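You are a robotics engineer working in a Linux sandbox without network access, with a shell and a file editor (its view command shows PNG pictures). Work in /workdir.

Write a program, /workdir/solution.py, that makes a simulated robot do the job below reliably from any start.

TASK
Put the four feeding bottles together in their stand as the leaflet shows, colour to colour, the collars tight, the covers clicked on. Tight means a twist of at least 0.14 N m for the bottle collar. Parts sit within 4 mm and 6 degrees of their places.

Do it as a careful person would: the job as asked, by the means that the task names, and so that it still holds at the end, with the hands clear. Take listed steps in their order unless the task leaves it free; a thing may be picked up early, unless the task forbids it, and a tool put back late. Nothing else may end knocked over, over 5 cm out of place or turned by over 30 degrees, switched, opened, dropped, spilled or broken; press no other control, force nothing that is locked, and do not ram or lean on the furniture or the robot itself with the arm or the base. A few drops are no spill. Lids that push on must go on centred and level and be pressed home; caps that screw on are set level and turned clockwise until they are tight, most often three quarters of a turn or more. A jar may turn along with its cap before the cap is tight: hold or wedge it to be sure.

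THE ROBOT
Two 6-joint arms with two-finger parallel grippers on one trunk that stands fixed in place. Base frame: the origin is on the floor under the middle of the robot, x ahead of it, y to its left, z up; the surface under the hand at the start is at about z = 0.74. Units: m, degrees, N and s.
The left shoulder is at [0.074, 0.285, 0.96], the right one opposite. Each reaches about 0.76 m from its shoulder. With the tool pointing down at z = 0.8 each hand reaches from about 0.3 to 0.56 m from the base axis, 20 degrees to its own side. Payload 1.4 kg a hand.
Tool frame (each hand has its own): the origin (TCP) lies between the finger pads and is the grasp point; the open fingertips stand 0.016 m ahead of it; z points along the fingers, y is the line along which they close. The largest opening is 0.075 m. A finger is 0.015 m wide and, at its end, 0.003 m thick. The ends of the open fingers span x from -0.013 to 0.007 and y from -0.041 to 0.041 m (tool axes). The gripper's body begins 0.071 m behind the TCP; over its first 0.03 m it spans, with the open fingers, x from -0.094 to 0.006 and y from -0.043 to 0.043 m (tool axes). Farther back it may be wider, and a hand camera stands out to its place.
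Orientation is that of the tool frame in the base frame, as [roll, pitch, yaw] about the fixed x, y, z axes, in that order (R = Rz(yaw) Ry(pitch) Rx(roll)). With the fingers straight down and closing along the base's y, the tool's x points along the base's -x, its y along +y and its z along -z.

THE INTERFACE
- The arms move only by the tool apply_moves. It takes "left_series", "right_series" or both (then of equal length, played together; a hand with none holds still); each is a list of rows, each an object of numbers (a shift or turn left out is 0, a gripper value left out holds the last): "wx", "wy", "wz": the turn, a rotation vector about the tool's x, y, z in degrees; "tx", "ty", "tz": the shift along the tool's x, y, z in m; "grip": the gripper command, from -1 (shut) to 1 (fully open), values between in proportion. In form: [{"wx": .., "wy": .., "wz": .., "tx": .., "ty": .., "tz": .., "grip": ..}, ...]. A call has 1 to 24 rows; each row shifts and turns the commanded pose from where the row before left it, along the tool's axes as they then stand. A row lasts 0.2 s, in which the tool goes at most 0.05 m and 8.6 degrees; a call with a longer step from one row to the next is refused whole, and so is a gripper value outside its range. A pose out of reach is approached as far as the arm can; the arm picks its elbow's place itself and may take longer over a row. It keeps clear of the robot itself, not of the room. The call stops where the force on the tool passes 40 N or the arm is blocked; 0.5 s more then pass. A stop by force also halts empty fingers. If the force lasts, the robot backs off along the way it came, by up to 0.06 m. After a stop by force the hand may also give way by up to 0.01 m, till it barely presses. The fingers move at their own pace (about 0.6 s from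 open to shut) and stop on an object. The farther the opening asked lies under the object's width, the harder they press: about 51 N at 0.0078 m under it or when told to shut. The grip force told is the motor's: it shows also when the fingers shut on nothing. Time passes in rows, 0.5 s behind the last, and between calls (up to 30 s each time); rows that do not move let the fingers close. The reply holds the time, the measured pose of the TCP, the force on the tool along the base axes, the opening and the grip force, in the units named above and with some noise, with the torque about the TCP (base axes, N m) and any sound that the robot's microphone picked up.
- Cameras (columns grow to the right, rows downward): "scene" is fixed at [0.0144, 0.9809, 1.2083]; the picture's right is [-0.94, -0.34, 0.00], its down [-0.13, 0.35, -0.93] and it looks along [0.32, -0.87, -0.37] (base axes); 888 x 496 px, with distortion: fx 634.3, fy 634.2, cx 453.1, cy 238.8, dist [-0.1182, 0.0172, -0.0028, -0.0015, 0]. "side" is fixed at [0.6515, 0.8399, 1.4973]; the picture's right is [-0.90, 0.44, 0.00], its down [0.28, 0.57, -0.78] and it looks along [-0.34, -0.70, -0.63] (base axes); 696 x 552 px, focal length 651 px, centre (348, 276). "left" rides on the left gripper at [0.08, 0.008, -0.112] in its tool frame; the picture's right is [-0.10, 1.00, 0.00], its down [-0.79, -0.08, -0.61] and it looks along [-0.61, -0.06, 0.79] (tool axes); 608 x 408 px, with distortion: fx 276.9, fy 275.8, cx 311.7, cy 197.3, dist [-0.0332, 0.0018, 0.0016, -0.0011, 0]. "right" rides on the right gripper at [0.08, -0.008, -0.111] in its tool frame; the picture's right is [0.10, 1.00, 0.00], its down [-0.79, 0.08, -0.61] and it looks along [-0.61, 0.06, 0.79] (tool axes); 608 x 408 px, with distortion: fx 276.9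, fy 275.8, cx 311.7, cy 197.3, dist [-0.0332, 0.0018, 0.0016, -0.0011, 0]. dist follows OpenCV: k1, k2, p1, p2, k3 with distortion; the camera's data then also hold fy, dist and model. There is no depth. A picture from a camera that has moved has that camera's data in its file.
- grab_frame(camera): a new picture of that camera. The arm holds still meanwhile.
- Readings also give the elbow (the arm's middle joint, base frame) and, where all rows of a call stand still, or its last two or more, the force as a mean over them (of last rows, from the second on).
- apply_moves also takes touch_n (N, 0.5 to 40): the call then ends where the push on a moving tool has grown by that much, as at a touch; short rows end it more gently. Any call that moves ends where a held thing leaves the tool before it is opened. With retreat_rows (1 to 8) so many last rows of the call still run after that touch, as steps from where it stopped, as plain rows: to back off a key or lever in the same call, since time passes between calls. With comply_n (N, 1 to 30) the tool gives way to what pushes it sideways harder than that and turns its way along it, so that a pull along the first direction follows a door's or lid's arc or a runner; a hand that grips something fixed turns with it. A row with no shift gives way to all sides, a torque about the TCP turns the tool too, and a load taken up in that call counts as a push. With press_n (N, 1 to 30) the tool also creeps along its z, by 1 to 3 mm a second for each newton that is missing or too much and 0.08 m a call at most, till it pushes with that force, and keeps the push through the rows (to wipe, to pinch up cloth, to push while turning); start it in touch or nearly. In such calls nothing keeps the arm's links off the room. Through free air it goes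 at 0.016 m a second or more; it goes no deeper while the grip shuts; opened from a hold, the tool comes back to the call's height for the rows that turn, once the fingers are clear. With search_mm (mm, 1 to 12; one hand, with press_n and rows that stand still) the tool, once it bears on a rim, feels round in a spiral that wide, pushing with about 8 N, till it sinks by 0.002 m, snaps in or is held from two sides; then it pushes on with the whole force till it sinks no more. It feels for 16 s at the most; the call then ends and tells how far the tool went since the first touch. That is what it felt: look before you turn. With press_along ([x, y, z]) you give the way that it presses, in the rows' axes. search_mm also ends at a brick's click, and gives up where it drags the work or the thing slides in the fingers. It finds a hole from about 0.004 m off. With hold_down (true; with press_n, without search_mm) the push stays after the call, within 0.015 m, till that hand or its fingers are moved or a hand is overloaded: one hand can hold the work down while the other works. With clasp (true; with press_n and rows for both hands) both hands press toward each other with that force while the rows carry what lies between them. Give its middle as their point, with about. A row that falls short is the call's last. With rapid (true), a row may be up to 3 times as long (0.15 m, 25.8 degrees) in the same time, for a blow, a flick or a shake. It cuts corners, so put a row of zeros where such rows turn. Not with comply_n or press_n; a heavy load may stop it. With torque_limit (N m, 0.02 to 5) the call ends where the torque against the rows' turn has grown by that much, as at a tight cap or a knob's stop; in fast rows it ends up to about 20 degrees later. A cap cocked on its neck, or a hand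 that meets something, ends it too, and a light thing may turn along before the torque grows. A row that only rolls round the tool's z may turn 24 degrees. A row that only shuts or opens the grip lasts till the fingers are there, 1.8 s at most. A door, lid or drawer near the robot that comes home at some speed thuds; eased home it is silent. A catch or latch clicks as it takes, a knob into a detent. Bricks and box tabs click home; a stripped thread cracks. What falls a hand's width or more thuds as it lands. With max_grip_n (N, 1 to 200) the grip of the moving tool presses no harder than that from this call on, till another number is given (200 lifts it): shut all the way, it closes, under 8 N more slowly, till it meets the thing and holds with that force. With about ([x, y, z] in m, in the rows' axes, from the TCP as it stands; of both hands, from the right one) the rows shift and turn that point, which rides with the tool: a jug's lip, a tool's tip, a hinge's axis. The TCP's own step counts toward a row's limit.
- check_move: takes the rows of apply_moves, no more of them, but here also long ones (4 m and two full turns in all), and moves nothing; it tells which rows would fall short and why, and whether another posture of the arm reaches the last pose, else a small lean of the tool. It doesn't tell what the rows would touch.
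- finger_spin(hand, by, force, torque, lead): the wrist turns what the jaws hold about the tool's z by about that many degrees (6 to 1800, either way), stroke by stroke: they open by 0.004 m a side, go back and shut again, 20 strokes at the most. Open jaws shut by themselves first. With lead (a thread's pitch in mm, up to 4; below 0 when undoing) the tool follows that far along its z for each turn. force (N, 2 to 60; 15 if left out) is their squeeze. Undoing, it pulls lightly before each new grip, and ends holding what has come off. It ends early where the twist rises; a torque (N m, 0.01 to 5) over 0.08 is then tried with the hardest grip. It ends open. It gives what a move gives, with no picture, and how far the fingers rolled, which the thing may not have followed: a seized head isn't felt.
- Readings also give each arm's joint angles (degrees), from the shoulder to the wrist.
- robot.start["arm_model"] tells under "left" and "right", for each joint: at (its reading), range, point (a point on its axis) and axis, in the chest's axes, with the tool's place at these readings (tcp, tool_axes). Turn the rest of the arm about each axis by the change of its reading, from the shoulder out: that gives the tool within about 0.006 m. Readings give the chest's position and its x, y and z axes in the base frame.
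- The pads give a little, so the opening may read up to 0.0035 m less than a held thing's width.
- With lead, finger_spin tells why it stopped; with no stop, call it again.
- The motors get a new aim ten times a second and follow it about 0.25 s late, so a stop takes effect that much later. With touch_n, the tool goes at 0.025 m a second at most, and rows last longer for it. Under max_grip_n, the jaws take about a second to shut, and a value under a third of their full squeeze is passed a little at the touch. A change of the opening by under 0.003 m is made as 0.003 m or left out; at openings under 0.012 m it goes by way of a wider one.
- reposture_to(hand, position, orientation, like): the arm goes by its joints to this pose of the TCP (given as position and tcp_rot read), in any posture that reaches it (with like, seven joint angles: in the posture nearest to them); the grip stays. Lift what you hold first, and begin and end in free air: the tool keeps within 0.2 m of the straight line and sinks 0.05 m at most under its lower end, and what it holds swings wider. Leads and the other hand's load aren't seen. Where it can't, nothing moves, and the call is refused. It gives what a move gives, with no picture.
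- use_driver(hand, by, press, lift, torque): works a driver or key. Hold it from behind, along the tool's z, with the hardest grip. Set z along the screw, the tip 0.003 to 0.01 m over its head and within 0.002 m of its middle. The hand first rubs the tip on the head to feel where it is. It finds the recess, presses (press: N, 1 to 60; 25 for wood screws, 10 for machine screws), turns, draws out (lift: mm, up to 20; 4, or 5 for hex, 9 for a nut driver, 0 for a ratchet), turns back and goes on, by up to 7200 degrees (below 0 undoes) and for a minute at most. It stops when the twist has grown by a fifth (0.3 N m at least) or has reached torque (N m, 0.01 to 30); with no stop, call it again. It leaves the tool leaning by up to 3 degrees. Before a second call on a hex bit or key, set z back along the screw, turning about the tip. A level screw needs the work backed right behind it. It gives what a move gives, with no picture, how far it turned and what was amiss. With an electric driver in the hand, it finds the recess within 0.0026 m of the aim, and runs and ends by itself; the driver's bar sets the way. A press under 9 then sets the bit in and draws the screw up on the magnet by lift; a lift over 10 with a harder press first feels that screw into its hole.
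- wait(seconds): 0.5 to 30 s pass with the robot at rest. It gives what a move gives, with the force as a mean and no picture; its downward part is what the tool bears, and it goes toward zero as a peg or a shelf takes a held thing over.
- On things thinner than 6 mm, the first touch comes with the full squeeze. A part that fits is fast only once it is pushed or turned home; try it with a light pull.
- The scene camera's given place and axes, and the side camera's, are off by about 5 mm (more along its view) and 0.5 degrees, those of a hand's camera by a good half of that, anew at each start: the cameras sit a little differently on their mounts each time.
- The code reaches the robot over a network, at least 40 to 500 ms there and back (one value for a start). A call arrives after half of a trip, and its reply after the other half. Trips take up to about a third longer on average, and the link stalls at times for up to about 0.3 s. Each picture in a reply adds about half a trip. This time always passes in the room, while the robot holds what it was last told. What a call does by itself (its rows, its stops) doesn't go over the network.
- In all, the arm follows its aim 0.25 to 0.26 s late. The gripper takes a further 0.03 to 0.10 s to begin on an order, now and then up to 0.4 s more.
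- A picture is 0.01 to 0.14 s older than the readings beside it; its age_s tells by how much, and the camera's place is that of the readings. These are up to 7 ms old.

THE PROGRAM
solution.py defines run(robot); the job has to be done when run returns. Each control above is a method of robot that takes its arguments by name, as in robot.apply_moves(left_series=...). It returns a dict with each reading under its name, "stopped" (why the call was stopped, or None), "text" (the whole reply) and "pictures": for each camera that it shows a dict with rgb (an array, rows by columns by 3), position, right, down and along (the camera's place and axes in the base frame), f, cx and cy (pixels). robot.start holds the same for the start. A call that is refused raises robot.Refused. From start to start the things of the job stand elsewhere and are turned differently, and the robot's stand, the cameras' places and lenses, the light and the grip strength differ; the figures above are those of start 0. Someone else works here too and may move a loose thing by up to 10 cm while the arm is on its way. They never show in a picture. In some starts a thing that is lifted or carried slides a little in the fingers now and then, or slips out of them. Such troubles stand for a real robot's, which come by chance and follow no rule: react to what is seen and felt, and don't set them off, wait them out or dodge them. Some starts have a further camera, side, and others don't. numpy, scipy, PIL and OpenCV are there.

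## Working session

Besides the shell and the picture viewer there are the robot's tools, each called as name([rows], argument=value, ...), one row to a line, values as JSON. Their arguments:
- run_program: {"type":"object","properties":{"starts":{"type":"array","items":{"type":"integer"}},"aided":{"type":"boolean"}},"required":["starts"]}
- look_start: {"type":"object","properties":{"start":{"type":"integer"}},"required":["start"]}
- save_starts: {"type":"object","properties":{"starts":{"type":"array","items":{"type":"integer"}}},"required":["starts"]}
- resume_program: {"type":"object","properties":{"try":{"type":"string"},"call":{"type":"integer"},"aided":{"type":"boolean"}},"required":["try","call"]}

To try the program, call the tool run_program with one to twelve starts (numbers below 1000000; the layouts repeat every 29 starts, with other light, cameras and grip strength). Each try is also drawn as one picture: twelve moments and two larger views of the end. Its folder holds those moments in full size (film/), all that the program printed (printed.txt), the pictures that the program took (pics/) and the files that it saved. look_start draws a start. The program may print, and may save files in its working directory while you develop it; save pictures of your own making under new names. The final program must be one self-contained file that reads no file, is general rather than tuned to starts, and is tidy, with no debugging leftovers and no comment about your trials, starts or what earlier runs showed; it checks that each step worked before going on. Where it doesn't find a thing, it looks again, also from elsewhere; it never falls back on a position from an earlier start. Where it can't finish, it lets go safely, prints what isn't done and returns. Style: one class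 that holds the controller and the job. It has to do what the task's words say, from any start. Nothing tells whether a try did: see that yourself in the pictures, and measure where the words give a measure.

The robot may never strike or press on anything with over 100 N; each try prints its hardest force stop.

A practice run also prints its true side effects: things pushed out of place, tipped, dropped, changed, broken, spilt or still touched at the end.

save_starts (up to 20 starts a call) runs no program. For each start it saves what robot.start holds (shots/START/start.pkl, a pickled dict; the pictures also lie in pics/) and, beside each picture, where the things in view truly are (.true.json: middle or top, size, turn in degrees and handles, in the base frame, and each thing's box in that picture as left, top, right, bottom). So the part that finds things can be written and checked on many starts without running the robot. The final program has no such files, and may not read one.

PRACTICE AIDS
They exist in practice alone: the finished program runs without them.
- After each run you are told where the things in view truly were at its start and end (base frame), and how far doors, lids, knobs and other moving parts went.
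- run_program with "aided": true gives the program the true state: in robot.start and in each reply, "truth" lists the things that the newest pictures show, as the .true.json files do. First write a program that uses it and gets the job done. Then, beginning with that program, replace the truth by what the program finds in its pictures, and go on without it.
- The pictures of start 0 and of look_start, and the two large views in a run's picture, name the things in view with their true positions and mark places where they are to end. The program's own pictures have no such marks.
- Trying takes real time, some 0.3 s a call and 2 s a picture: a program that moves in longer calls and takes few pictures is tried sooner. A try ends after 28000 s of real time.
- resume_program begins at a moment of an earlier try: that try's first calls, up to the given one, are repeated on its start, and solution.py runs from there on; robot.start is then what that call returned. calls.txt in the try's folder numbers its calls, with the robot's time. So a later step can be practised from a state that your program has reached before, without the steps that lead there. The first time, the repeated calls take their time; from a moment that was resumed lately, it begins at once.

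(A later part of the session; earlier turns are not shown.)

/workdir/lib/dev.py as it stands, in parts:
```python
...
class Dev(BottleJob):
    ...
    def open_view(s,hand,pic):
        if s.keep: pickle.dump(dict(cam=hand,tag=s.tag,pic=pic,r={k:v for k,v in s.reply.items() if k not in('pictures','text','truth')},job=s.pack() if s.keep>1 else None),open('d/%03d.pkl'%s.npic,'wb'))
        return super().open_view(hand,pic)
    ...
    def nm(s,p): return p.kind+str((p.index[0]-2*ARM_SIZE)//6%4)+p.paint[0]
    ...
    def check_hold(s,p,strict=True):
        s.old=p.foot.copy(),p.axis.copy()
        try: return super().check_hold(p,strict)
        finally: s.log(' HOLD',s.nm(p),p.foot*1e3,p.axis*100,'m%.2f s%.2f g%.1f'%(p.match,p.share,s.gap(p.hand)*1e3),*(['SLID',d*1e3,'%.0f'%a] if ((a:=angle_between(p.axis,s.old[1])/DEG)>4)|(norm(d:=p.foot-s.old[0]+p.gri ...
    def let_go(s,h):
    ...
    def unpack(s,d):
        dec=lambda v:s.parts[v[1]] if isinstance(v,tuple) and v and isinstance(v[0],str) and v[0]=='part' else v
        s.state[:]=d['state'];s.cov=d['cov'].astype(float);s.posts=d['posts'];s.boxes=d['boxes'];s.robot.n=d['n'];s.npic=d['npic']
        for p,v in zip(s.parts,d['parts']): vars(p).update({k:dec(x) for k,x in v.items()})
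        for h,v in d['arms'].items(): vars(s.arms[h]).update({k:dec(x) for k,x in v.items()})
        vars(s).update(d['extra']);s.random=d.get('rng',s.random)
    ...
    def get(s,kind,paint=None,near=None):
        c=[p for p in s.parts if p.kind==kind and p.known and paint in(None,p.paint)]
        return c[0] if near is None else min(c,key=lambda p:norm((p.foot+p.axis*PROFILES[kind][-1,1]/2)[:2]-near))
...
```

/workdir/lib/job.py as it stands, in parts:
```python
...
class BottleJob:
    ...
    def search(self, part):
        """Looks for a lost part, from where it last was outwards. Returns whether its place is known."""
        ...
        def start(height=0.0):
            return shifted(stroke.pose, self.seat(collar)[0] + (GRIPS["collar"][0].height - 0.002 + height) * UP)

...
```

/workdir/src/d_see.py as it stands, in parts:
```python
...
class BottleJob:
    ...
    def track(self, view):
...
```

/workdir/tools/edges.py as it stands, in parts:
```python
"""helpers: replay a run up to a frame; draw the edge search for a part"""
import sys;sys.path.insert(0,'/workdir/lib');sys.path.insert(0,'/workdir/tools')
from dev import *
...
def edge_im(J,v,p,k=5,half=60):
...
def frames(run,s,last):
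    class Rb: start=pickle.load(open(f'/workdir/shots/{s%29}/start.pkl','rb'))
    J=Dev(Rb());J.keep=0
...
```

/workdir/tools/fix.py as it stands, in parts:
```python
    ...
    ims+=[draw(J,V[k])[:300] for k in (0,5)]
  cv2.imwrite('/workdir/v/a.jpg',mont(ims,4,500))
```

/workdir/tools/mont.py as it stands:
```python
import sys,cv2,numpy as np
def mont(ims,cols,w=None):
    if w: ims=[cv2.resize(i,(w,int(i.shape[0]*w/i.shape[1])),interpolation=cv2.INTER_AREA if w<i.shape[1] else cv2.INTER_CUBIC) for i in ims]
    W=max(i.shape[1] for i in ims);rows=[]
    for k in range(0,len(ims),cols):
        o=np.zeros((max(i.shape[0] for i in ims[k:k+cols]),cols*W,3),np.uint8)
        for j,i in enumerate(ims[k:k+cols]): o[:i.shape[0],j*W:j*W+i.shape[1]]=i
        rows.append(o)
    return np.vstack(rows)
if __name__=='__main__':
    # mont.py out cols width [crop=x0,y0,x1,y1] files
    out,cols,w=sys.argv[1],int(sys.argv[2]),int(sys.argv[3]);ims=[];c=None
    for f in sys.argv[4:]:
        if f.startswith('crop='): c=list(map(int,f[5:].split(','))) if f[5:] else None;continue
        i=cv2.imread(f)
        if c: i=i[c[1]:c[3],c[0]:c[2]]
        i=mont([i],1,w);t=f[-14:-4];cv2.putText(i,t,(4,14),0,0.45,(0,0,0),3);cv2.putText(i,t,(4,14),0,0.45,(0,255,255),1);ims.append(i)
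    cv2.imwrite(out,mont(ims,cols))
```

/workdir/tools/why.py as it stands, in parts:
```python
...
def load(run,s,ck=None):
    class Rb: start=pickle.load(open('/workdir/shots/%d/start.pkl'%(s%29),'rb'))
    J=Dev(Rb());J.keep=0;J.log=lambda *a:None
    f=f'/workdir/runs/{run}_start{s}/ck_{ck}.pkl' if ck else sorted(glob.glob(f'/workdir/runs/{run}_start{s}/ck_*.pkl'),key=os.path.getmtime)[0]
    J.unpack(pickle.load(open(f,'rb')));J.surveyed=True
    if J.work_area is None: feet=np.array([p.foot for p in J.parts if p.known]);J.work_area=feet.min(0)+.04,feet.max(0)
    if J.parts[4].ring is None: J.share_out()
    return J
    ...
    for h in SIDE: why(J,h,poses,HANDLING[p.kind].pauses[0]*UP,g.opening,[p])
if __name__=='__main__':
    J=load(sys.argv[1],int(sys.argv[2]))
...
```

run_program(starts=[2,3,4,9,10,11,13,14,15,16,17,18], aided=true)

```text
start 2: the program ran to its end; ended at 697 s after 455 calls; force stops 0; side effects: none; picture: runs/025_start2/film.png
truly, at the start (base frame, m): bottle stand middle [0.488, 0.067, 0.758], turned -83.0 degrees; feeding bottle middle [0.497, 0.523, 0.802], turned 11.0 degrees; vent tube middle [0.357, 0.058, 0.751], turned 148.0 degrees; latex teat middle [0.385, 0.278, 0.76], turned -90.0 degrees; feeding bottle middle [0.432, 0.349, 0.802], turned 82.0 degrees; vent tube middle [0.357, 0.338, 0.751], turned -147.0 degrees; latex teat middle [0.562, -0.152, 0.76], turned 174.0 degrees; feeding bottle middle [0.61, 0.367, 0.802], turned -27.0 degrees; vent tube middle [0.658, 0.284, 0.751], turned -93.0 degrees; latex teat middle [0.303, -0.374, 0.76], turned -10.0 degrees; feeding bottle middle [0.374, 0.444, 0.802], turned -87.0 degrees; vent tube middle [0.613, 0.006, 0.751], turned 68.0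 degrees; latex teat middle [0.742, -0.169, 0.76], turned -61.0 degrees; bottle collar middle [0.387, -0.265, 0.75], turned 88.0 degrees; teat cover middle [0.637, -0.125, 0.765], turned 1.0 degrees; bottle collar middle [0.281, -0.186, 0.75], turned 100.0 degrees
truly, at the end (base frame, m): bottle stand middle [0.488, 0.067, 0.758], turned -84.0 degrees; feeding bottle middle [0.478, 0.202, 0.81], turned -170.0 degrees; vent tube middle [0.478, 0.203, 0.831], turned -15.0 degrees; latex teat middle [0.478, 0.203, 0.894], turned 171.0 degrees; feeding bottle middle [0.432, 0.349, 0.802], turned 82.0 degrees; vent tube middle [0.357, 0.338, 0.751], turned -147.0 degrees; latex teat middle [0.562, -0.152, 0.76], turned 174.0 degrees; feeding bottle middle [0.61, 0.367, 0.802], turned -27.0 degrees; vent tube middle [0.658, 0.284, 0.751], turned -93.0 degrees; latex teat middle [0.303, -0.374, 0.76], turned -10.0 degrees; feeding bottle middle [0.374, 0.444, 0.802], turned -87.0 degrees; vent tube middle [0.613, 0.006, 0.751], turned 68.0 degrees; latex teat middle [0.742, -0.169, 0.76], turned -61.0 degrees; bottle collar middle [0.478, 0.202, 0.87], turned -175.0 degrees; teat cover middle [0.637, -0.125, 0.765], turned 1.0 degrees; bottle collar middle [0.281, -0.186, 0.75], turned 100.0 degrees
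The teat for the pink ring: the teat does not sit in its place.
The teat for the pink ring: it does not show in the fingers.
The teat for the pink ring: the teat does not sit in its place.
The teat for the pink ring: the teat does not sit in its place.
The teat for the pink ring: it is not where it was.
The teat for the pink ring: it is not where it was.
Not done: a blue bottle, a yellow bottle, a green bottle, a pale blue vent, a pale blue vent, a pale blue vent, a yellow teat, a yellow teat, a yellow teat, a blue collar, a yellow collar, a green collar, a pink cover, a blue cover, a yellow cover, a green cover.

start 3: the program ran to its end; ended at 447 s after 273 calls; force stops 0; side effects: none; picture: runs/025_start3/film.png
truly, at the start (base frame, m): bottle stand middle [0.44, 0.038, 0.758], turned -88.0 degrees; feeding bottle middle [0.325, 0.442, 0.802], turned 176.0 degrees; vent tube middle [0.421, 0.355, 0.751], turned -65.0 degrees; latex teat middle [0.543, 0.109, 0.76], turned 129.0 degrees; feeding bottle middle [0.479, 0.53, 0.802], turned -6.0 degrees; vent tube middle [0.326, 0.187, 0.755], turned -34.0 degrees; latex teat middle [0.555, -0.149, 0.76], turned 66.0 degrees; feeding bottle middle [0.568, 0.184, 0.802], turned 39.0 degrees; vent tube middle [0.267, 0.356, 0.751], turned -49.0 degrees; latex teat middle [0.337, 0.009, 0.76], turned 25.0 degrees; feeding bottle middle [0.566, 0.337, 0.802], turned 174.0 degrees; vent tube middle [0.244, 0.217, 0.755], turned -61.0 degrees; latex teat middle [0.663, -0.147, 0.76], turned 168.0 degrees; bottle collar middle [0.345, -0.258, 0.75], turned -89.0 degrees; teat cover middle [0.476, -0.214, 0.765], turned -95.0 degrees; bottle collar middle [0.346, -0.398, 0.75], turned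 -3.0 degrees
truly, at the end (base frame, m): bottle stand middle [0.44, 0.038, 0.758], turned -88.0 degrees; feeding bottle middle [0.441, 0.173, 0.81], turned -122.0 degrees; vent tube middle [0.421, 0.355, 0.751], turned -65.0 degrees; latex teat middle [0.543, 0.109, 0.76], turned 129.0 degrees; feeding bottle middle [0.479, 0.53, 0.802], turned -6.0 degrees; vent tube middle [0.44, 0.173, 0.831], turned -99.0 degrees; latex teat middle [0.555, -0.149, 0.76], turned 66.0 degrees; feeding bottle middle [0.568, 0.184, 0.802], turned 39.0 degrees; vent tube middle [0.267, 0.356, 0.751], turned -49.0 degrees; latex teat middle [0.441, 0.173, 0.894], turned 163.0 degrees; feeding bottle middle [0.566, 0.337, 0.802], turned 174.0 degrees; vent tube middle [0.244, 0.217, 0.755], turned -61.0 degrees; latex teat middle [0.663, -0.147, 0.76], turned 168.0 degrees; bottle collar middle [0.441, 0.173, 0.87], turned -117.0 degrees; teat cover middle [0.476, -0.214, 0.765], turned -95.0 degrees; bottle collar middle [0.346, -0.398, 0.75], turned -3.0 degrees
Not done: a blue bottle, a yellow bottle, a green bottle, a pale blue vent, a pale blue vent, a pale blue vent, a yellow teat, a yellow teat, a yellow teat, a blue collar, a yellow collar, a green collar, a pink cover, a blue cover, a yellow cover, a green cover.

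start 4: the program ran to its end; ended at 430 s after 272 calls; force stops 0; side effects: none; picture: runs/025_start4/film.png
truly, at the start (base frame, m): bottle stand middle [0.475, 0.048, 0.758], turned 85.0 degrees; feeding bottle middle [0.422, 0.34, 0.802], turned 147.0 degrees; vent tube middle [0.314, 0.308, 0.755], turned -169.0 degrees; latex teat middle [0.298, -0.019, 0.76], turned 8.0 degrees; feeding bottle middle [0.638, 0.328, 0.802], turned 178.0 degrees; vent tube middle [0.584, 0.373, 0.751], turned 168.0 degrees; latex teat middle [0.356, -0.018, 0.76], turned 115.0 degrees; feeding bottle middle [0.592, 0.078, 0.802], turned -161.0 degrees; vent tube middle [0.342, 0.44, 0.751], turned 96.0 degrees; latex teat middle [0.634, -0.043, 0.76], turned 110.0 degrees; feeding bottle middle [0.471, 0.465, 0.802], turned 157.0 degrees; vent tube middle [0.602, 0.244, 0.751], turned -141.0 degrees; latex teat middle [0.272, -0.307, 0.76], turned -76.0 degrees; bottle collar middle [0.389, -0.295, 0.75], turned -82.0 degrees; teat cover middle [0.511, -0.197, 0.765], turned -14.0 degrees; bottle collar middle [0.323, -0.128, 0.75], turned 128.0 degrees
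truly, at the end (base frame, m): bottle stand middle [0.476, 0.047, 0.758], turned 85.0 degrees; feeding bottle middle [0.461, -0.086, 0.81], turned -157.0 degrees; vent tube middle [0.461, -0.085, 0.831], turned 127.0 degrees; latex teat middle [0.298, -0.019, 0.76], turned 8.0 degrees; feeding bottle middle [0.638, 0.328, 0.802], turned 178.0 degrees; vent tube middle [0.584, 0.373, 0.751], turned 168.0 degrees; latex teat middle [0.461, -0.085, 0.894], turned 170.0 degrees; feeding bottle middle [0.592, 0.078, 0.802], turned -161.0 degrees; vent tube middle [0.342, 0.44, 0.751], turned 96.0 degrees; latex teat middle [0.634, -0.043, 0.76], turned 110.0 degrees; feeding bottle middle [0.471, 0.465, 0.802], turned 157.0 degrees; vent tube middle [0.602, 0.244, 0.751], turned -141.0 degrees; latex teat middle [0.272, -0.307, 0.76], turned -76.0 degrees; bottle collar middle [0.461, -0.086, 0.87], turned -134.0 degrees; teat cover middle [0.511, -0.197, 0.765], turned -14.0 degrees; bottle collar middle [0.323, -0.128, 0.75], turned 128.0 degrees
Not done: a blue bottle, a yellow bottle, a green bottle, a pale blue vent, a pale blue vent, a pale blue vent, a yellow teat, a yellow teat, a yellow teat, a blue collar, a yellow collar, a green collar, a pink cover, a blue cover, a yellow cover, a green cover.

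start 9: the program ran to its end; ended at 489 s after 282 calls; force stops 0; side effects: none; picture: runs/025_start9/film.png
truly, at the start (base frame, m): bottle stand middle [0.426, 0.0, 0.758], turned -90.0 degrees; feeding bottle middle [0.607, 0.05, 0.802], turned -86.0 degrees; vent tube middle [0.449, 0.403, 0.751], turned 169.0 degrees; latex teat middle [0.252, -0.183, 0.76], turned 48.0 degrees; feeding bottle middle [0.348, 0.268, 0.802], turned -1.0 degrees; vent tube middle [0.206, 0.014, 0.751], turned 180.0 degrees; latex teat middle [0.233, -0.256, 0.76], turned -60.0 degrees; feeding bottle middle [0.62, 0.422, 0.802], turned -39.0 degrees; vent tube middle [0.548, 0.235, 0.751], turned -117.0 degrees; latex teat middle [0.466, -0.306, 0.76], turned -26.0 degrees; feeding bottle middle [0.253, 0.341, 0.802], turned -87.0 degrees; vent tube middle [0.325, -0.019, 0.751], turned -79.0 degrees; latex teat middle [0.565, -0.126, 0.76], turned -128.0 degrees; bottle collar middle [0.379, -0.273, 0.75], turned -6.0 degrees; teat cover middle [0.523, 0.05, 0.765], turned -45.0 degrees; bottle collar middle [0.635, -0.02, 0.75], turned 170.0 degrees
truly, at the end (base frame, m): bottle stand middle [0.426, 0.0, 0.758], turned -90.0 degrees; feeding bottle middle [0.43, 0.136, 0.81], turned -59.0 degrees; vent tube middle [0.429, 0.136, 0.831], turned 112.0 degrees; latex teat middle [0.429, 0.136, 0.894], turned 125.0 degrees; feeding bottle middle [0.348, 0.268, 0.802], turned -1.0 degrees; vent tube middle [0.206, 0.014, 0.751], turned 180.0 degrees; latex teat middle [0.233, -0.256, 0.76], turned -60.0 degrees; feeding bottle middle [0.62, 0.422, 0.802], turned -39.0 degrees; vent tube middle [0.548, 0.235, 0.751], turned -117.0 degrees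; latex teat middle [0.466, -0.306, 0.76], turned -26.0 degrees; feeding bottle middle [0.253, 0.341, 0.802], turned -87.0 degrees; vent tube middle [0.325, -0.019, 0.751], turned -79.0 degrees; latex teat middle [0.565, -0.126, 0.76], turned -128.0 degrees; bottle collar middle [0.43, 0.136, 0.87], turned -59.0 degrees; teat cover middle [0.523, 0.05, 0.765], turned -45.0 degrees; bottle collar middle [0.635, -0.02, 0.75], turned 170.0 degrees
Not done: a blue bottle, a yellow bottle, a green bottle, a pale blue vent, a pale blue vent, a pale blue vent, a yellow teat, a yellow teat, a yellow teat, a blue collar, a yellow collar, a green collar, a pink cover, a blue cover, a yellow cover, a green cover.

start 10: the program ran to its end; ended at 705 s after 403 calls; force stops 0; side effects: none; picture: runs/025_start10/film.png
truly, at the start (base frame, m): bottle stand middle [0.41, 0.166, 0.758], turned -88.0 degrees; feeding bottle middle [0.354, 0.567, 0.802], turned -111.0 degrees; vent tube middle [0.264, 0.24, 0.755], turned 31.0 degrees; latex teat middle [0.321, -0.302, 0.76], turned 159.0 degrees; feeding bottle middle [0.546, 0.342, 0.802], turned -67.0 degrees; vent tube middle [0.333, 0.11, 0.755], turned -88.0 degrees; latex teat middle [0.315, -0.095, 0.76], turned -25.0 degrees; feeding bottle middle [0.435, 0.423, 0.802], turned -52.0 degrees; vent tube middle [0.342, -0.015, 0.751], turned -103.0 degrees; latex teat middle [0.231, 0.142, 0.76], turned 78.0 degrees; feeding bottle middle [0.482, 0.542, 0.802], turned 66.0 degrees; vent tube middle [0.205, -0.069, 0.751], turned 18.0 degrees; latex teat middle [0.544, -0.306, 0.76], turned 147.0 degrees; bottle collar middle [0.265, -0.193, 0.75], turned 40.0 degrees; teat cover middle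 [0.567, -0.051, 0.765], turned 160.0 degrees; bottle collar middle [0.515, 0.096, 0.75], turned 90.0 degrees
truly, at the end (base frame, m): bottle stand middle [0.41, 0.166, 0.758], turned -88.0 degrees; feeding bottle middle [0.409, 0.301, 0.81], turned -63.0 degrees; vent tube middle [0.409, 0.302, 0.831], turned 129.0 degrees; latex teat middle [0.321, -0.302, 0.76], turned 159.0 degrees; feeding bottle middle [0.546, 0.342, 0.802], turned -67.0 degrees; vent tube middle [0.334, 0.111, 0.755], turned -88.0 degrees; latex teat middle [0.41, 0.301, 0.894], turned 116.0 degrees; feeding bottle middle [0.435, 0.423, 0.802], turned -52.0 degrees; vent tube middle [0.342, -0.015, 0.751], turned -103.0 degrees; latex teat middle [0.231, 0.142, 0.76], turned 78.0 degrees; feeding bottle middle [0.482, 0.542, 0.802], turned 66.0 degrees; vent tube middle [0.205, -0.069, 0.751], turned 18.0 degrees; latex teat middle [0.544, -0.306, 0.76], turned 147.0 degrees; bottle collar middle [0.409, 0.301, 0.87], turned 7.0 degrees; teat cover middle [0.567, -0.051, 0.765], turned 160.0 degrees; bottle collar middle [0.515, 0.096, 0.75], turned 90.0 degrees
The vent for the pink ring: it does not show in the fingers.
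The vent for the pink ring: it does not show in the fingers.
The vent for the pink ring: it does not show in the fingers.
The vent for the pink ring: it does not show in the fingers.
The collar for the pink ring: it is not where it was.
Not done: a blue bottle, a yellow bottle, a green bottle, a pale blue vent, a pale blue vent, a pale blue vent, a yellow teat, a yellow teat, a yellow teat, a blue collar, a yellow collar, a green collar, a pink cover, a blue cover, a yellow cover, a green cover.

start 11: the program ran to its end; ended at 610 s after 361 calls; force stops 0; side effects: none; picture: runs/025_start11/film.png
truly, at the start (base frame, m): bottle stand middle [0.465, -0.042, 0.758], turned -90.0 degrees; feeding bottle middle [0.315, 0.265, 0.802], turned 161.0 degrees; vent tube middle [0.376, 0.057, 0.759], turned 8.0 degrees; latex teat middle [0.353, -0.22, 0.76], turned 50.0 degrees; feeding bottle middle [0.537, 0.216, 0.802], turned -128.0 degrees; vent tube middle [0.599, 0.083, 0.751], turned -88.0 degrees; latex teat middle [0.276, -0.181, 0.76], turned -73.0 degrees; feeding bottle middle [0.456, 0.314, 0.802], turned -38.0 degrees; vent tube middle [0.547, -0.034, 0.751], turned 49.0 degrees; latex teat middle [0.355, -0.553, 0.76], turned -44.0 degrees; feeding bottle middle [0.719, 0.177, 0.802], turned 57.0 degrees; vent tube middle [0.605, 0.021, 0.751], turned -71.0 degrees; latex teat middle [0.361, -0.442, 0.76], turned -89.0 degrees; bottle collar middle [0.299, -0.468, 0.75], turned -160.0 degrees; teat cover middle [0.68, -0.556, 0.765], turned 91.0 degrees; bottle collar middle [0.443, -0.313, 0.75], turned -44.0 degrees
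truly, at the end (base frame, m): bottle stand middle [0.466, -0.041, 0.758], turned -90.0 degrees; feeding bottle middle [0.471, 0.095, 0.81], turned 26.0 degrees; vent tube middle [0.376, 0.057, 0.759], turned 8.0 degrees; latex teat middle [0.353, -0.22, 0.76], turned 50.0 degrees; feeding bottle middle [0.537, 0.216, 0.802], turned -128.0 degrees; vent tube middle [0.47, 0.095, 0.831], turned 30.0 degrees; latex teat middle [0.47, 0.095, 0.894], turned -145.0 degrees; feeding bottle middle [0.456, 0.314, 0.802], turned -38.0 degrees; vent tube middle [0.548, -0.034, 0.751], turned 48.0 degrees; latex teat middle [0.355, -0.553, 0.76], turned -44.0 degrees; feeding bottle middle [0.719, 0.177, 0.802], turned 57.0 degrees; vent tube middle [0.605, 0.021, 0.751], turned -71.0 degrees; latex teat middle [0.361, -0.442, 0.76], turned -89.0 degrees; bottle collar middle [0.471, 0.095, 0.87], turned -115.0 degrees; teat cover middle [0.68, -0.556, 0.765], turned 91.0 degrees; bottle collar middle [0.443, -0.313, 0.75], turned -44.0 degrees
The collar for the pink ring: it does not go down on its place.
Not done: a blue bottle, a yellow bottle, a green bottle, a pale blue vent, a pale blue vent, a pale blue vent, a yellow teat, a yellow teat, a yellow teat, a blue collar, a yellow collar, a green collar, a pink cover, a blue cover, a yellow cover, a green cover.

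start 13: the program ran to its end; ended at 474 s after 299 calls; force stops 0; side effects: none; picture: runs/025_start13/film.png
truly, at the start (base frame, m): bottle stand middle [0.397, 0.131, 0.758], turned -92.0 degrees; feeding bottle middle [0.543, 0.519, 0.802], turned 17.0 degrees; vent tube middle [0.578, 0.328, 0.751], turned -151.0 degrees; latex teat middle [0.246, 0.08, 0.76], turned 40.0 degrees; feeding bottle middle [0.438, 0.414, 0.802], turned -11.0 degrees; vent tube middle [0.512, 0.319, 0.751], turned -144.0 degrees; latex teat middle [0.405, -0.291, 0.76], turned -80.0 degrees; feeding bottle middle [0.536, 0.21, 0.802], turned 86.0 degrees; vent tube middle [0.342, 0.19, 0.751], turned -176.0 degrees; latex teat middle [0.293, 0.012, 0.76], turned 65.0 degrees; feeding bottle middle [0.587, 0.44, 0.802], turned -77.0 degrees; vent tube middle [0.577, 0.086, 0.751], turned -101.0 degrees; latex teat middle [0.24, -0.2, 0.76], turned 7.0 degrees; bottle collar middle [0.427, -0.124, 0.75], turned 60.0 degrees; teat cover middle [0.645, -0.078, 0.765], turned 132.0 degrees; bottle collar middle [0.494, 0.053, 0.75], turned 102.0 degrees
truly, at the end (base frame, m): bottle stand middle [0.397, 0.131, 0.758], turned -92.0 degrees; feeding bottle middle [0.406, 0.267, 0.81], turned 83.0 degrees; vent tube middle [0.578, 0.328, 0.751], turned -151.0 degrees; latex teat middle [0.246, 0.08, 0.76], turned 40.0 degrees; feeding bottle middle [0.438, 0.414, 0.802], turned -11.0 degrees; vent tube middle [0.512, 0.319, 0.751], turned -144.0 degrees; latex teat middle [0.405, -0.291, 0.76], turned -80.0 degrees; feeding bottle middle [0.536, 0.21, 0.802], turned 86.0 degrees; vent tube middle [0.406, 0.268, 0.831], turned 4.0 degrees; latex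 teat middle [0.406, 0.268, 0.894], turned 109.0 degrees; feeding bottle middle [0.587, 0.44, 0.802], turned -77.0 degrees; vent tube middle [0.577, 0.086, 0.751], turned -101.0 degrees; latex teat middle [0.24, -0.2, 0.76], turned 7.0 degrees; bottle collar middle [0.406, 0.267, 0.87], turned -23.0 degrees; teat cover middle [0.645, -0.078, 0.765], turned 132.0 degrees; bottle collar middle [0.494, 0.053, 0.75], turned 102.0 degrees
Not done: a blue bottle, a yellow bottle, a green bottle, a pale blue vent, a pale blue vent, a pale blue vent, a yellow teat, a yellow teat, a yellow teat, a blue collar, a yellow collar, a green collar, a pink cover, a blue cover, a yellow cover, a green cover.

start 14: the program ran to its end; ended at 458 s after 260 calls; force stops 0; side effects: none; picture: runs/025_start14/film.png
truly, at the start (base frame, m): bottle stand middle [0.417, 0.118, 0.758], turned -79.0 degrees; feeding bottle middle [0.472, 0.639, 0.802], turned -106.0 degrees; vent tube middle [0.213, 0.44, 0.75], turned 113.0 degrees; latex teat middle [0.258, -0.093, 0.76], turned -102.0 degrees; feeding bottle middle [0.527, 0.541, 0.802], turned -160.0 degrees; vent tube middle [0.251, 0.511, 0.751], turned -174.0 degrees; latex teat middle [0.279, -0.168, 0.76], turned 49.0 degrees; feeding bottle middle [0.567, 0.341, 0.802], turned -140.0 degrees; vent tube middle [0.391, 0.403, 0.751], turned -59.0 degrees; latex teat middle [0.296, 0.099, 0.76], turned -83.0 degrees; feeding bottle middle [0.391, 0.492, 0.802], turned 55.0 degrees; vent tube middle [0.572, 0.247, 0.751], turned 10.0 degrees; latex teat middle [0.307, -0.251, 0.76], turned -180.0 degrees; bottle collar middle [0.381, -0.198, 0.75], turned -99.0 degrees; teat cover middle [0.566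, -0.118, 0.765], turned -120.0 degrees; bottle collar middle [0.225, 0.009, 0.75], turned -12.0 degrees
truly, at the end (base frame, m): bottle stand middle [0.416, 0.118, 0.758], turned -79.0 degrees; feeding bottle middle [0.394, 0.252, 0.81], turned -21.0 degrees; vent tube middle [0.213, 0.44, 0.75], turned 113.0 degrees; latex teat middle [0.258, -0.093, 0.76], turned -102.0 degrees; feeding bottle middle [0.527, 0.541, 0.802], turned -160.0 degrees; vent tube middle [0.394, 0.253, 0.831], turned -90.0 degrees; latex teat middle [0.279, -0.168, 0.76], turned 49.0 degrees; feeding bottle middle [0.567, 0.341, 0.802], turned -140.0 degrees; vent tube middle [0.391, 0.403, 0.751], turned -59.0 degrees; latex teat middle [0.394, 0.253, 0.894], turned 83.0 degrees; feeding bottle middle [0.391, 0.492, 0.802], turned 55.0 degrees; vent tube middle [0.572, 0.247, 0.751], turned 10.0 degrees; latex teat middle [0.307, -0.251, 0.76], turned -180.0 degrees; bottle collar middle [0.394, 0.252, 0.87], turned -94.0 degrees; teat cover middle [0.566, -0.118, 0.765], turned -120.0 degrees; bottle collar middle [0.225, 0.009, 0.75], turned -12.0 degrees
Not done: a blue bottle, a yellow bottle, a green bottle, a pale blue vent, a pale blue vent, a pale blue vent, a yellow teat, a yellow teat, a yellow teat, a blue collar, a yellow collar, a green collar, a pink cover, a blue cover, a yellow cover, a green cover.

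start 15: the program ran to its end; ended at 503 s after 285 calls; force stops 0; side effects: none; picture: runs/025_start15/film.png
truly, at the start (base frame, m): bottle stand middle [0.418, 0.112, 0.758], turned -94.0 degrees; feeding bottle middle [0.577, 0.454, 0.802], turned -44.0 degrees; vent tube middle [0.22, 0.113, 0.751], turned -165.0 degrees; latex teat middle [0.214, 0.019, 0.76], turned 72.0 degrees; feeding bottle middle [0.511, 0.359, 0.802], turned -16.0 degrees; vent tube middle [0.316, 0.063, 0.751], turned 103.0 degrees; latex teat middle [0.605, 0.074, 0.76], turned -147.0 degrees; feeding bottle middle [0.283, 0.423, 0.802], turned -171.0 degrees; vent tube middle [0.214, 0.328, 0.754], turned 107.0 degrees; latex teat middle [0.257, -0.175, 0.76], turned 43.0 degrees; feeding bottle middle [0.412, 0.38, 0.802], turned 144.0 degrees; vent tube middle [0.533, 0.161, 0.751], turned 68.0 degrees; latex teat middle [0.524, -0.271, 0.76], turned -98.0 degrees; bottle collar middle [0.31, -0.006, 0.75], turned 134.0 degrees; teat cover middle [0.605, -0.002, 0.765], turned -45.0 degrees; bottle collar middle [0.291, -0.255, 0.75], turned 159.0 degrees
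truly, at the end (base frame, m): bottle stand middle [0.418, 0.111, 0.758], turned -94.0 degrees; feeding bottle middle [0.431, 0.245, 0.81], turned 43.0 degrees; vent tube middle [0.22, 0.113, 0.751], turned -165.0 degrees; latex teat middle [0.214, 0.019, 0.76], turned 72.0 degrees; feeding bottle middle [0.511, 0.359, 0.802], turned -16.0 degrees; vent tube middle [0.43, 0.245, 0.831], turned -58.0 degrees; latex teat middle [0.605, 0.074, 0.76], turned -147.0 degrees; feeding bottle middle [0.283, 0.423, 0.802], turned -171.0 degrees; vent tube middle [0.214, 0.328, 0.754], turned 107.0 degrees; latex teat middle [0.43, 0.245, 0.894], turned -82.0 degrees; feeding bottle middle [0.412, 0.38, 0.802], turned 144.0 degrees; vent tube middle [0.533, 0.161, 0.751], turned 68.0 degrees; latex teat middle [0.524, -0.271, 0.76], turned -98.0 degrees; bottle collar middle [0.431, 0.245, 0.87], turned 98.0 degrees; teat cover middle [0.605, -0.002, 0.765], turned -45.0 degrees; bottle collar middle [0.291, -0.255, 0.75], turned 159.0 degrees
Not done: a blue bottle, a yellow bottle, a green bottle, a pale blue vent, a pale blue vent, a pale blue vent, a yellow teat, a yellow teat, a yellow teat, a blue collar, a yellow collar, a green collar, a pink cover, a blue cover, a yellow cover, a green cover.

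start 16: the program ran to its end; ended at 479 s after 299 calls; force stops 0; side effects: none; picture: runs/025_start16/film.png
truly, at the start (base frame, m): bottle stand middle [0.462, -0.029, 0.758], turned -92.0 degrees; feeding bottle middle [0.371, 0.332, 0.802], turned -51.0 degrees; vent tube middle [0.325, 0.051, 0.755], turned 105.0 degrees; latex teat middle [0.206, 0.102, 0.76], turned 78.0 degrees; feeding bottle middle [0.474, 0.263, 0.802], turned 6.0 degrees; vent tube middle [0.324, 0.422, 0.751], turned 82.0 degrees; latex teat middle [0.315, -0.08, 0.76], turned -170.0 degrees; feeding bottle middle [0.643, 0.352, 0.802], turned -23.0 degrees; vent tube middle [0.219, 0.234, 0.75], turned 60.0 degrees; latex teat middle [0.297, -0.336, 0.76], turned -7.0 degrees; feeding bottle middle [0.246, 0.298, 0.802], turned -171.0 degrees; vent tube middle [0.562, 0.035, 0.751], turned 163.0 degrees; latex teat middle [0.242, -0.109, 0.76], turned -2.0 degrees; bottle collar middle [0.661, -0.328, 0.75], turned 169.0 degrees; teat cover middle [0.339, -0.452, 0.765], turned -165.0 degrees; bottle collar middle [0.522, -0.28, 0.75], turned 145.0 degrees
truly, at the end (base frame, m): bottle stand middle [0.467, -0.016, 0.758], turned -93.0 degrees; feeding bottle middle [0.48, 0.13, 0.815], turned 87.0 degrees; vent tube middle [0.481, 0.135, 0.835], turned -106.0 degrees; latex teat middle [0.206, 0.102, 0.76], turned 78.0 degrees; feeding bottle middle [0.474, 0.263, 0.802], turned 6.0 degrees; vent tube middle [0.324, 0.422, 0.751], turned 82.0 degrees; latex teat middle [0.482, 0.15, 0.897], turned 38.0 degrees; feeding bottle middle [0.643, 0.352, 0.802], turned -23.0 degrees; vent tube middle [0.219, 0.234, 0.75], turned 60.0 degrees;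 latex teat middle [0.297, -0.336, 0.76], turned -7.0 degrees; feeding bottle middle [0.246, 0.298, 0.802], turned -171.0 degrees; vent tube middle [0.562, 0.035, 0.751], turned 163.0 degrees; latex teat middle [0.242, -0.109, 0.76], turned -2.0 degrees; bottle collar middle [0.481, 0.144, 0.874], turned -165.0 degrees; teat cover middle [0.339, -0.452, 0.765], turned -165.0 degrees; bottle collar middle [0.522, -0.28, 0.75], turned 145.0 degrees
Not done: a blue bottle, a yellow bottle, a green bottle, a pale blue vent, a pale blue vent, a pale blue vent, a yellow teat, a yellow teat, a yellow teat, a blue collar, a yellow collar, a green collar, a pink cover, a blue cover, a yellow cover, a green cover.

start 17: the program ran to its end; ended at 571 s after 324 calls; force stops 0; side effects: none; picture: runs/025_start17/film.png
truly, at the start (base frame, m): bottle stand middle [0.476, 0.0, 0.758], turned -90.0 degrees; feeding bottle middle [0.482, 0.314, 0.802], turned -25.0 degrees; vent tube middle [0.412, 0.376, 0.751], turned 163.0 degrees; latex teat middle [0.356, -0.284, 0.76], turned 45.0 degrees; feeding bottle middle [0.564, 0.104, 0.802], turned 179.0 degrees; vent tube middle [0.615, 0.006, 0.751], turned -73.0 degrees; latex teat middle [0.533, -0.362, 0.76], turned -179.0 degrees; feeding bottle middle [0.638, 0.171, 0.802], turned -22.0 degrees; vent tube middle [0.576, 0.236, 0.751], turned -136.0 degrees; latex teat middle [0.274, -0.275, 0.76], turned -98.0 degrees; feeding bottle middle [0.368, 0.279, 0.802], turned 69.0 degrees; vent tube middle [0.382, 0.049, 0.755], turned -97.0 degrees; latex teat middle [0.358, -0.104, 0.76], turned 149.0 degrees; bottle collar middle [0.378, -0.472, 0.75], turned 98.0 degrees; teat cover middle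 [0.628, -0.5, 0.765], turned 18.0 degrees; bottle collar middle [0.62, -0.252, 0.75], turned 2.0 degrees
truly, at the end (base frame, m): bottle stand middle [0.467, 0.003, 0.758], turned -94.0 degrees; feeding bottle middle [0.479, 0.137, 0.81], turned 4.0 degrees; vent tube middle [0.479, 0.137, 0.831], turned 119.0 degrees; latex teat middle [0.356, -0.284, 0.76], turned 45.0 degrees; feeding bottle middle [0.564, 0.104, 0.802], turned 179.0 degrees; vent tube middle [0.615, 0.006, 0.751], turned -73.0 degrees; latex teat middle [0.533, -0.362, 0.76], turned -179.0 degrees; feeding bottle middle [0.638, 0.171, 0.802], turned -22.0 degrees; vent tube middle [0.576, 0.236, 0.751], turned -136.0 degrees; latex teat middle [0.274, -0.275, 0.76], turned -98.0 degrees; feeding bottle middle [0.368, 0.279, 0.802], turned 69.0 degrees; vent tube middle [0.378, 0.049, 0.755], turned -96.0 degrees; latex teat middle [0.479, 0.137, 0.894], turned -132.0 degrees; bottle collar middle [0.479, 0.137, 0.87], turned -33.0 degrees; teat cover middle [0.628, -0.5, 0.765], turned 18.0 degrees; bottle collar middle [0.62, -0.252, 0.75], turned 2.0 degrees
The collar for the pink ring: the collar does not sit in its place.
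Not done: a blue bottle, a yellow bottle, a green bottle, a pale blue vent, a pale blue vent, a pale blue vent, a yellow teat, a yellow teat, a yellow teat, a blue collar, a yellow collar, a green collar, a pink cover, a blue cover, a yellow cover, a green cover.

start 18: the program ran to its end; ended at 426 s after 250 calls; force stops 0; side effects: none; picture: runs/025_start18/film.png
truly, at the start (base frame, m): bottle stand middle [0.463, 0.075, 0.758], turned -94.0 degrees; feeding bottle middle [0.657, 0.111, 0.802], turned -39.0 degrees; vent tube middle [0.638, 0.249, 0.751], turned -138.0 degrees; latex teat middle [0.45, -0.23, 0.76], turned 113.0 degrees; feeding bottle middle [0.502, 0.311, 0.802], turned -80.0 degrees; vent tube middle [0.543, 0.14, 0.751], turned 34.0 degrees; latex teat middle [0.33, -0.22, 0.76], turned 7.0 degrees; feeding bottle middle [0.308, 0.478, 0.802], turned -180.0 degrees; vent tube middle [0.57, 0.183, 0.751], turned 160.0 degrees; latex teat middle [0.557, -0.183, 0.76], turned -49.0 degrees; feeding bottle middle [0.493, 0.539, 0.802], turned 110.0 degrees; vent tube middle [0.277, 0.079, 0.751], turned 87.0 degrees; latex teat middle [0.273, -0.109, 0.76], turned 77.0 degrees; bottle collar middle [0.362, -0.42, 0.75], turned 121.0 degrees; teat cover middle [0.658, -0.244, 0.765], turned 32.0 degrees; bottle collar middle [0.603, -0.039, 0.75], turned 103.0 degrees
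truly, at the end (base frame, m): bottle stand middle [0.463, 0.075, 0.758], turned -94.0 degrees; feeding bottle middle [0.476, 0.209, 0.81], turned -30.0 degrees; vent tube middle [0.638, 0.249, 0.751], turned -138.0 degrees; latex teat middle [0.45, -0.23, 0.76], turned 113.0 degrees; feeding bottle middle [0.502, 0.311, 0.802], turned -80.0 degrees; vent tube middle [0.543, 0.14, 0.751], turned 34.0 degrees; latex teat middle [0.33, -0.22, 0.76], turned 7.0 degrees; feeding bottle middle [0.308, 0.478, 0.802], turned -180.0 degrees; vent tube middle [0.57, 0.183, 0.751], turned 160.0 degrees; latex teat middle [0.557, -0.183, 0.76], turned -49.0 degrees; feeding bottle middle [0.493, 0.539, 0.802], turned 110.0 degrees; vent tube middle [0.749, -0.519, 0.751], turned -150.0 degrees; latex teat middle [0.273, -0.109, 0.76], turned 77.0 degrees; bottle collar middle [0.362, -0.42, 0.75], turned 121.0 degrees; teat cover middle [0.658, -0.244, 0.765], turned 32.0 degrees; bottle collar middle [0.603, -0.039, 0.75], turned 103.0 degrees
The vent for the pink ring: it does not show in the fingers.
The vent for the pink ring: it does not show in the fingers.
The vent for the pink ring: it does not show in the fingers.
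The vent for the pink ring: it does not show in the fingers.
The vent for the pink ring: it does not show in the fingers.
The right hand is not free yet: the right arm was stopped: stopped in row 24 (right hand): the held thing left the tool; the commanded pose is now the measured one.
The vent for the pink ring: no hand can get it to its place.
The vent for the pink ring: no hand can get it to its place.
The vent for the pink ring: no hand can get it to its place.
The vent for the pink ring: no hand can get it to its place.
Not done: a blue bottle, a yellow bottle, a green bottle, a pale blue vent, a pale blue vent, a pale blue vent, a pale blue vent, a yellow teat, a yellow teat, a yellow teat, a yellow teat, a pink collar, a blue collar, a yellow collar, a green collar, a pink cover, a blue cover, a yellow cover, a green cover.
```

```bash
cd /workdir; grep REACH runs/025_start3/log.txt | cut -c1-260; cat > tools/wl.py <<'E'
"""wl.py run starts: the wedge strokes, short"""
import sys,re
for s in sys.argv[2:]:
    out=[];last=None;on=False
    for l in open(f'/workdir/runs/{sys.argv[1]}_start{s}/log.txt'):
        if l.startswith(' STROKE'):
            m=re.match(r' STROKE (\w)\w+ cost (\S+) angle (\d+) z \[(.*?)\] lean \[(.*?)\]',l);on=any(abs(float(x))>.1 for x in m[5].split())
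            out.append('\n   %s%s tilt %.0f:'%(m[1],m[3],__import__('math').degrees(__import__('math').acos(-float(m[4].split()[2]))))+' W'*on)
        elif l.startswith('MARGIN'): pass
        elif 'torque_limit' in l:
            m=re.search(r'T\[(.*?)\] g(\S+)(.*)',l);out.append(m[1].split(',')[2].strip()+('!' if 'torque grew' in l else 'B' if 'stopped in' in l else ''))
        elif l.startswith('  TRUTH'):
            b=re.search(r'bottle \[.*?\] yaw (\S+) tilt (\d+)',l);c=re.search(r'collar \[.*? +(\d+)\.\] yaw (\S+)',l)
            if b and c:
                now=int(b[1]),int(c[2])
                if last and now!=last: out.append('(b%d r%d%s)'%((last[0]-now[0]+90)%360-90,((last[1]-last[0])-(now[1]-now[0])+90)%360-90,' tilt'+b[2] if int(b[2])>2 else ''))
                last=now
        elif l.startswith('TROUBLE') and last: out.append(l.strip()[:70])
    print(s,*out)
E
python3 tools/wl.py 025 2 3 4 9 10 11 13 14 15 16 17
```

```text
REACH 0.7 [ 0.   77.72 42.47  1.81 -0.    0.  ] every row is in reach
REACH 0.71 [ 0.   83.08 31.42  7.5  -0.    0.  ] every row is in reach
REACH 0.715 [ 0.   88.01 21.3  12.69 -0.    0.  ] every row is in reach
REACH 0.72 [ 0.   91.67 13.76 16.57 -0.    0.  ] right hand would fall short: row 1 (row 1: the arm is stretched; short by 0.004 m and 0.0 degrees; no clear posture reaches the last pose from here; it does with the tool turned by [0.0, -30.0, 0.0] d
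REACH 0.725 [ 0.   91.66 13.76 16.58 -0.    0.  ] right hand would fall short: row 1 (row 1: the arm is stretched; short by 0.013 m and 1.0 degrees; no clear posture reaches the last pose from here; it does with the tool turned by [0.0, -30.0, 0.0] d
REACH 0.73 [ 0.   91.64 13.76 16.6  -0.    0.  ] right hand would fall short: row 1 (row 1: the arm is stretched; short by 0.021 m and 2.0 degrees; no clear posture reaches the last pose from here; it does with the tool turned by [0.0, -30.0, 0.0] d
2 
   l210 tilt 0: 0.08 0.04 (b2 r208) 0.1 0.08 (b2 r207) 0.11 0.07 (b104 r106) 
   l70 tilt 11: W 0.13 (b53 r16) 0.2 (b65 r3) 0.12 (b69 r-1) 0.01! -0.03! (b18 r0) 
   l70 tilt 11: W 0.08 (b66 r1) 
   l70 tilt 11: W 0.12 (b70 r-1) 
   l70 tilt 0: W 0.04! 0.2 (b55 r0)
3 
   l210 tilt 0: 0.05 0.06 (b4 r206) 0.05 0.08 (b3 r207) 0.08 0.15 (b100 r109) 
   l70 tilt 0: W 0.02! 0.05! (b0 r18) 
   l70 tilt 11: W 0.18 (b69 r0) 
   l70 tilt 0: W 0.22 (b65 r0) 
   l70 tilt 0: W 0.0! 0.09! (b17 r1)
4 
   r210 tilt 0: 0.07 0.07 (b4 r205) 0.04 -0.01 (b3 r206) 0.09 0.06 (b102 r108) 
   r70 tilt 14: W -0.03! 0.01! (b3 r20) 
   r70 tilt 14: W 0.24 (b69 r0) 
   r70 tilt 14: W 0.13 (b65 r1) 
   r70 tilt 14: W 0.09! 0.03! (b7 r-1)
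9 
   l210 tilt 0: 0.08 0.04 (b3 r208) -0.01 0.06 (b2 r207) 0.13 0.1 (b103 r106) 
   l70 tilt 11: W 0.0! 0.04! (b21 r18) 
   l70 tilt 11: W 0.23 (b67 r1) 
   l70 tilt 11: W 0.3 (b69 r-1) 
   l70 tilt 11: W 0.12 (b69 r0)
10 
   l210 tilt 0: 0.05 0.03 (b4 r206) 0.09 0.07 (b2 r208) 0.08 0.09 (b102 r107) 
   l70 tilt 0: W 0.02! 0.08! (b13 r20) 
   l70 tilt 0: W 0.1 (b68 r0) 
   l70 tilt 0: W 0.16 (b67 r-1) 
   l70 tilt 0: W 0.08! 0.13! (b16 r1)
11 
   l210 tilt 0: 0.03 0.09 (b2 r208) 0.07 0.04 (b3 r206) 0.18 0.19 (b103 r106) 
   l70 tilt 14: W 0.0! 0.03! 0.18 (b50 r20) 0.05! 0.04! 0.1 (b70 r0) 0.03! 0.03! 0.07! (b39 r1) 
   l70 tilt 14: W 0.12 (b69 r-1) 
   l70 tilt 14: W 0.21 (b70 r0) 
   l70 tilt 14: W 0.03! 0.4 (b68 r0)
13 
   l210 tilt 0: 0.06 0.08 (b3 r207) 0.06 0.04 (b3 r206) 0.13 0.13 (b101 r108) 
   l70 tilt 0: W 0.02! 0.08! (b3 r20) 
   l70 tilt 11: W 0.29 (b69 r-1) 
   l70 tilt 0: W 0.27 (b60 r0) 
   l70 tilt 0: W 0.07! 0.03! 0.05! (b26 r0)
14 
   l200 tilt 0: 0.01 0.09 (b2 r197) 0.05 0.05 (b3 r197) 0.14 0.13 (b72 r127) 
   l70 tilt 11: W -0.02! 0.03! (b7 r18) 
   l70 tilt 11: W 0.21 (b67 r0) 
   l70 tilt 11: W 0.12 (b69 r0) 
   l70 tilt 11: W 0.02! 0.04! (b6 r0)
15 
   l210 tilt 0: 0.1 0.03 (b1 r208) 0.1 0.01 (b3 r207) 0.17 0.11 (b101 r108) 
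   l70 tilt 0: W -0.02! 0.03! 0.04! (b15 r18) 
   l70 tilt 0: W 0.15 (b68 r0) 
   l70 tilt 0: W 0.04! 0.31 (b63 r-1) 
   l70 tilt 0: W 0.08! 0.05! (b2 r1)
16 
   l140 tilt 20: 0.03 (b1 r139) 0.03 (b1 r139) 0.0 (b3 r136) 0.08 (b33 r107) 
   l70 tilt 20: W 0.01! 0.05! (b7 r19) 
   l70 tilt 20: W 0.26 (b68 r0) 
   l70 tilt 20: W 0.08! 0.15! 0.52 (b62 r0) 
   l70 tilt 20: W 0.11! 0.01B (b18 r1 tilt13)
17 
   l150 tilt 20: 0.03 (b2 r147) 0.07 (b2 r148) 0.04 (b1 r148) 0.08 (b73 r76) 
   l70 tilt 14: W 0.06! 0.08! (b36 r21) 
   l70 tilt 14: W 0.2 (b69 r-1) 
   l70 tilt 14: W 0.15 (b69 r0) 
   l70 tilt 14: W 0.27 (b59 r1)
```

```bash
cd /workdir; grep -vE "^  #|^CHECK|TRUTH" runs/025_start18/log.txt | sed -n '/STEP vent/,$p' | head -32 | cut -c1-190; echo; grep -vE "^  #|^CHECK|TRUTH" runs/025_start10/log.txt | sed -n '/STEP vent/,$p' | head -14 | cut -c1-190
```

```text
STEP vent2p ring pink setbacks 0 t 147 cpu 22 [225.14  81.31 744.69] [ 0.99 -0.05  0.14]
 PLAN 3.7 vent2p right h90 z [-0.12  0.17 -0.98] lean 75 None cpu 0.5
  look 30 #76 right rinp100 rinb100 riny73 ring100 botb92 venp98 teay18 colg94
  look 31 #79 right botb93 venp100 colg95
  look 32 #84 right rinp100 venp97 colg94
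 HOLD vent2p [88.4   0.22 31.28] [-97.07  -0.29 -24.04] m0.98 s0.64 g32.0
  look 33 #86 right venp40
 HOLD vent2p [88.4   0.22 31.28] [-97.07  -0.29 -24.04] m0.40 s0.62 g32.0
TROUBLE vent2p RuntimeError('it does not show in the fingers') ['bring', 'put', 'check_hold', 'check_hold']
  look 34 #89 right venp36
 HOLD vent2p [88.4   0.22 31.28] [-97.07  -0.29 -24.04] m0.37 s0.62 g32.0
  look 35 #92 right venp92 teay82 covp88 covb100 covy100
 HOLD vent2p [88.09  0.12 30.65] [-97.59  -0.3  -21.83] m0.93 s0.63 g32.0
  look 36 #96 right venp94 teay79 covp90 covy100
 HOLD vent2p [88.05  0.1  30.56] [-97.65  -0.3  -21.56] m0.94 s0.62 g32.0
 LETGO vent2p [ 153.97 -639.42  -38.82] [-0.22 98.98 14.27]
  look 37 #109 right venp100 teay77 covp92 covb100 covy100 covg100
STEP vent2p ring pink setbacks 1 t 208 cpu 26 [ 624.75 -432.82  744.19] [0.04 0.99 0.13]
 PLAN 4.3 vent2p right h90 z [ 0.33 -0.07 -0.94] lean 80 None cpu 0.3
  look 38 #112 right venp100 teay84 coly100 covp100 covb90 covy100 covg100
  look 39 #115 right venp100 teay71 covp95 covy100
  look 40 #126 right venp98 teay76 covp100 covy100
 HOLD vent2p [89.47 -1.08 22.85] [-98.7    1.08 -16.05] m0.98 s0.61 g32.0
  look 41 #129 right venp43
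 HOLD vent2p [89.47 -1.08 22.85] [-98.7    1.08 -16.05] m0.43 s0.62 g32.0
TROUBLE vent2p RuntimeError('it does not show in the fingers') ['bring', 'put', 'check_hold', 'check_hold']
  look 42 #132 right venp43
 HOLD vent2p [89.47 -1.08 22.85] [-98.7    1.08 -16.05] m0.44 s0.62 g32.0
  look 43 #134 right venp97 teay75 covp100 covy100
 HOLD vent2p [89.22 -0.38 27.08] [-98.     0.35 -19.88] m0.98 s0.60 g31.8
  look 44 #137 right venp97 teay74 covp100 covy100
 HOLD vent2p [89.05 -0.3  27.97] [-97.81   0.25 -20.81] m0.97 s0.60 g31.8

STEP vent3p ring pink setbacks 0 t 184 cpu 45 [234.6  283.81 750.2 ] [ 0.54 -0.83  0.13]
 PLAN 3.9 vent3p left h90 z [-0.21  0.32 -0.92] lean 60 None cpu 0.7
  look 36 #90 left rinp86 rinb93 botp82 venp75 venp55 venp89 teay83
  look 37 #93 left rinp79 rinb94 botp100 venp100 venp90 teay75
  look 38 #98 left rinp80 rinb87 botp92 venp89 teay75
 HOLD vent3p [79.09 -0.37 54.33] [-87.97   0.77 -47.54] m0.89 s0.70 g31.9 SLID [-1.4   0.33  2.5 ] 2
  look 39 #100 left ring96 venp100 venp44 teay84 covp93 covy97
 HOLD vent3p [79.09 -0.43 54.07] [-87.98   0.77 -47.53] m0.45 s0.69 g31.9
TROUBLE vent3p RuntimeError('it does not show in the fingers') ['bring', 'put', 'check_hold', 'check_hold']
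  look 40 #102 left ring96 venp100 venp45 teay89 covp95 covy97
 HOLD vent3p [80.37 -0.55 52.56] [-88.91   0.99 -45.77] m0.46 s0.69 g31.9
  look 41 #104 left boty94 botg100 venp97
 HOLD vent3p [79.83 -0.48 52.39] [-89.59   0.83 -44.41] m0.98 s0.69 g31.9
  look 42 #106 left botg97 venp97
```

```bash
cd /workdir; cat > tools/ev.py <<'E'
"""ev.py run_start:frame:name ... : the picture, its paint and the edge search for a part, from the saved job state"""
import sys;sys.path.insert(0,'/workdir/tools')
from edges import *
def at(run,k):
    s=int(run.split('start')[1])
    class Rb: start=pickle.load(open(f'/workdir/shots/{s%29}/start.pkl','rb'))
    J=Dev(Rb());J.keep=0;J.log=print;d=pickle.load(open(f'/workdir/runs/{run}/d/{k:03d}.pkl','rb'));J.unpack(d['job']);J.reply=d['r']
    return J,d
if __name__=='__main__':
    ims=[]
    for a in sys.argv[1:]:
        run,k,name=a.split(':');J,d=at(run,int(k));v=J.open_view(d['cam'],d['pic']);J.track(v);p=[p for p in J.parts if J.nm(p).startswith(name)][0]
        print(a,p.foot*1e3,p.axis,'m%.2f s%.2f'%(p.match,p.share),'rack hue',J.arms[d['cam']].rack_hue);ims+=edge_im(J,v,p,int(os.environ.get('K',3)),int(os.environ.get('H',70)))
    cv2.imwrite('/workdir/v/a.jpg',mont(ims,4))
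E
python3 tools/ev.py 025_start18:33:vent2 025_start18:41:vent2 025_start10:39:vent3 025_start18:35:vent2
```

```text
025_start18:33:vent2 [88.4   0.22 31.28] [-0.97 -0.   -0.24] m0.40 s0.62 rack hue 182.39609
025_start18:41:vent2 [89.47 -1.08 22.85] [-0.99  0.01 -0.16] m0.43 s0.62 rack hue 182.39609
025_start10:39:vent3 [79.09 -0.43 54.07] [-0.88  0.01 -0.48] m0.45 s0.69 rack hue 186.00626
025_start18:35:vent2 [88.09  0.12 30.65] [-0.98 -0.   -0.22] m0.93 s0.63 rack hue 182.39609
```

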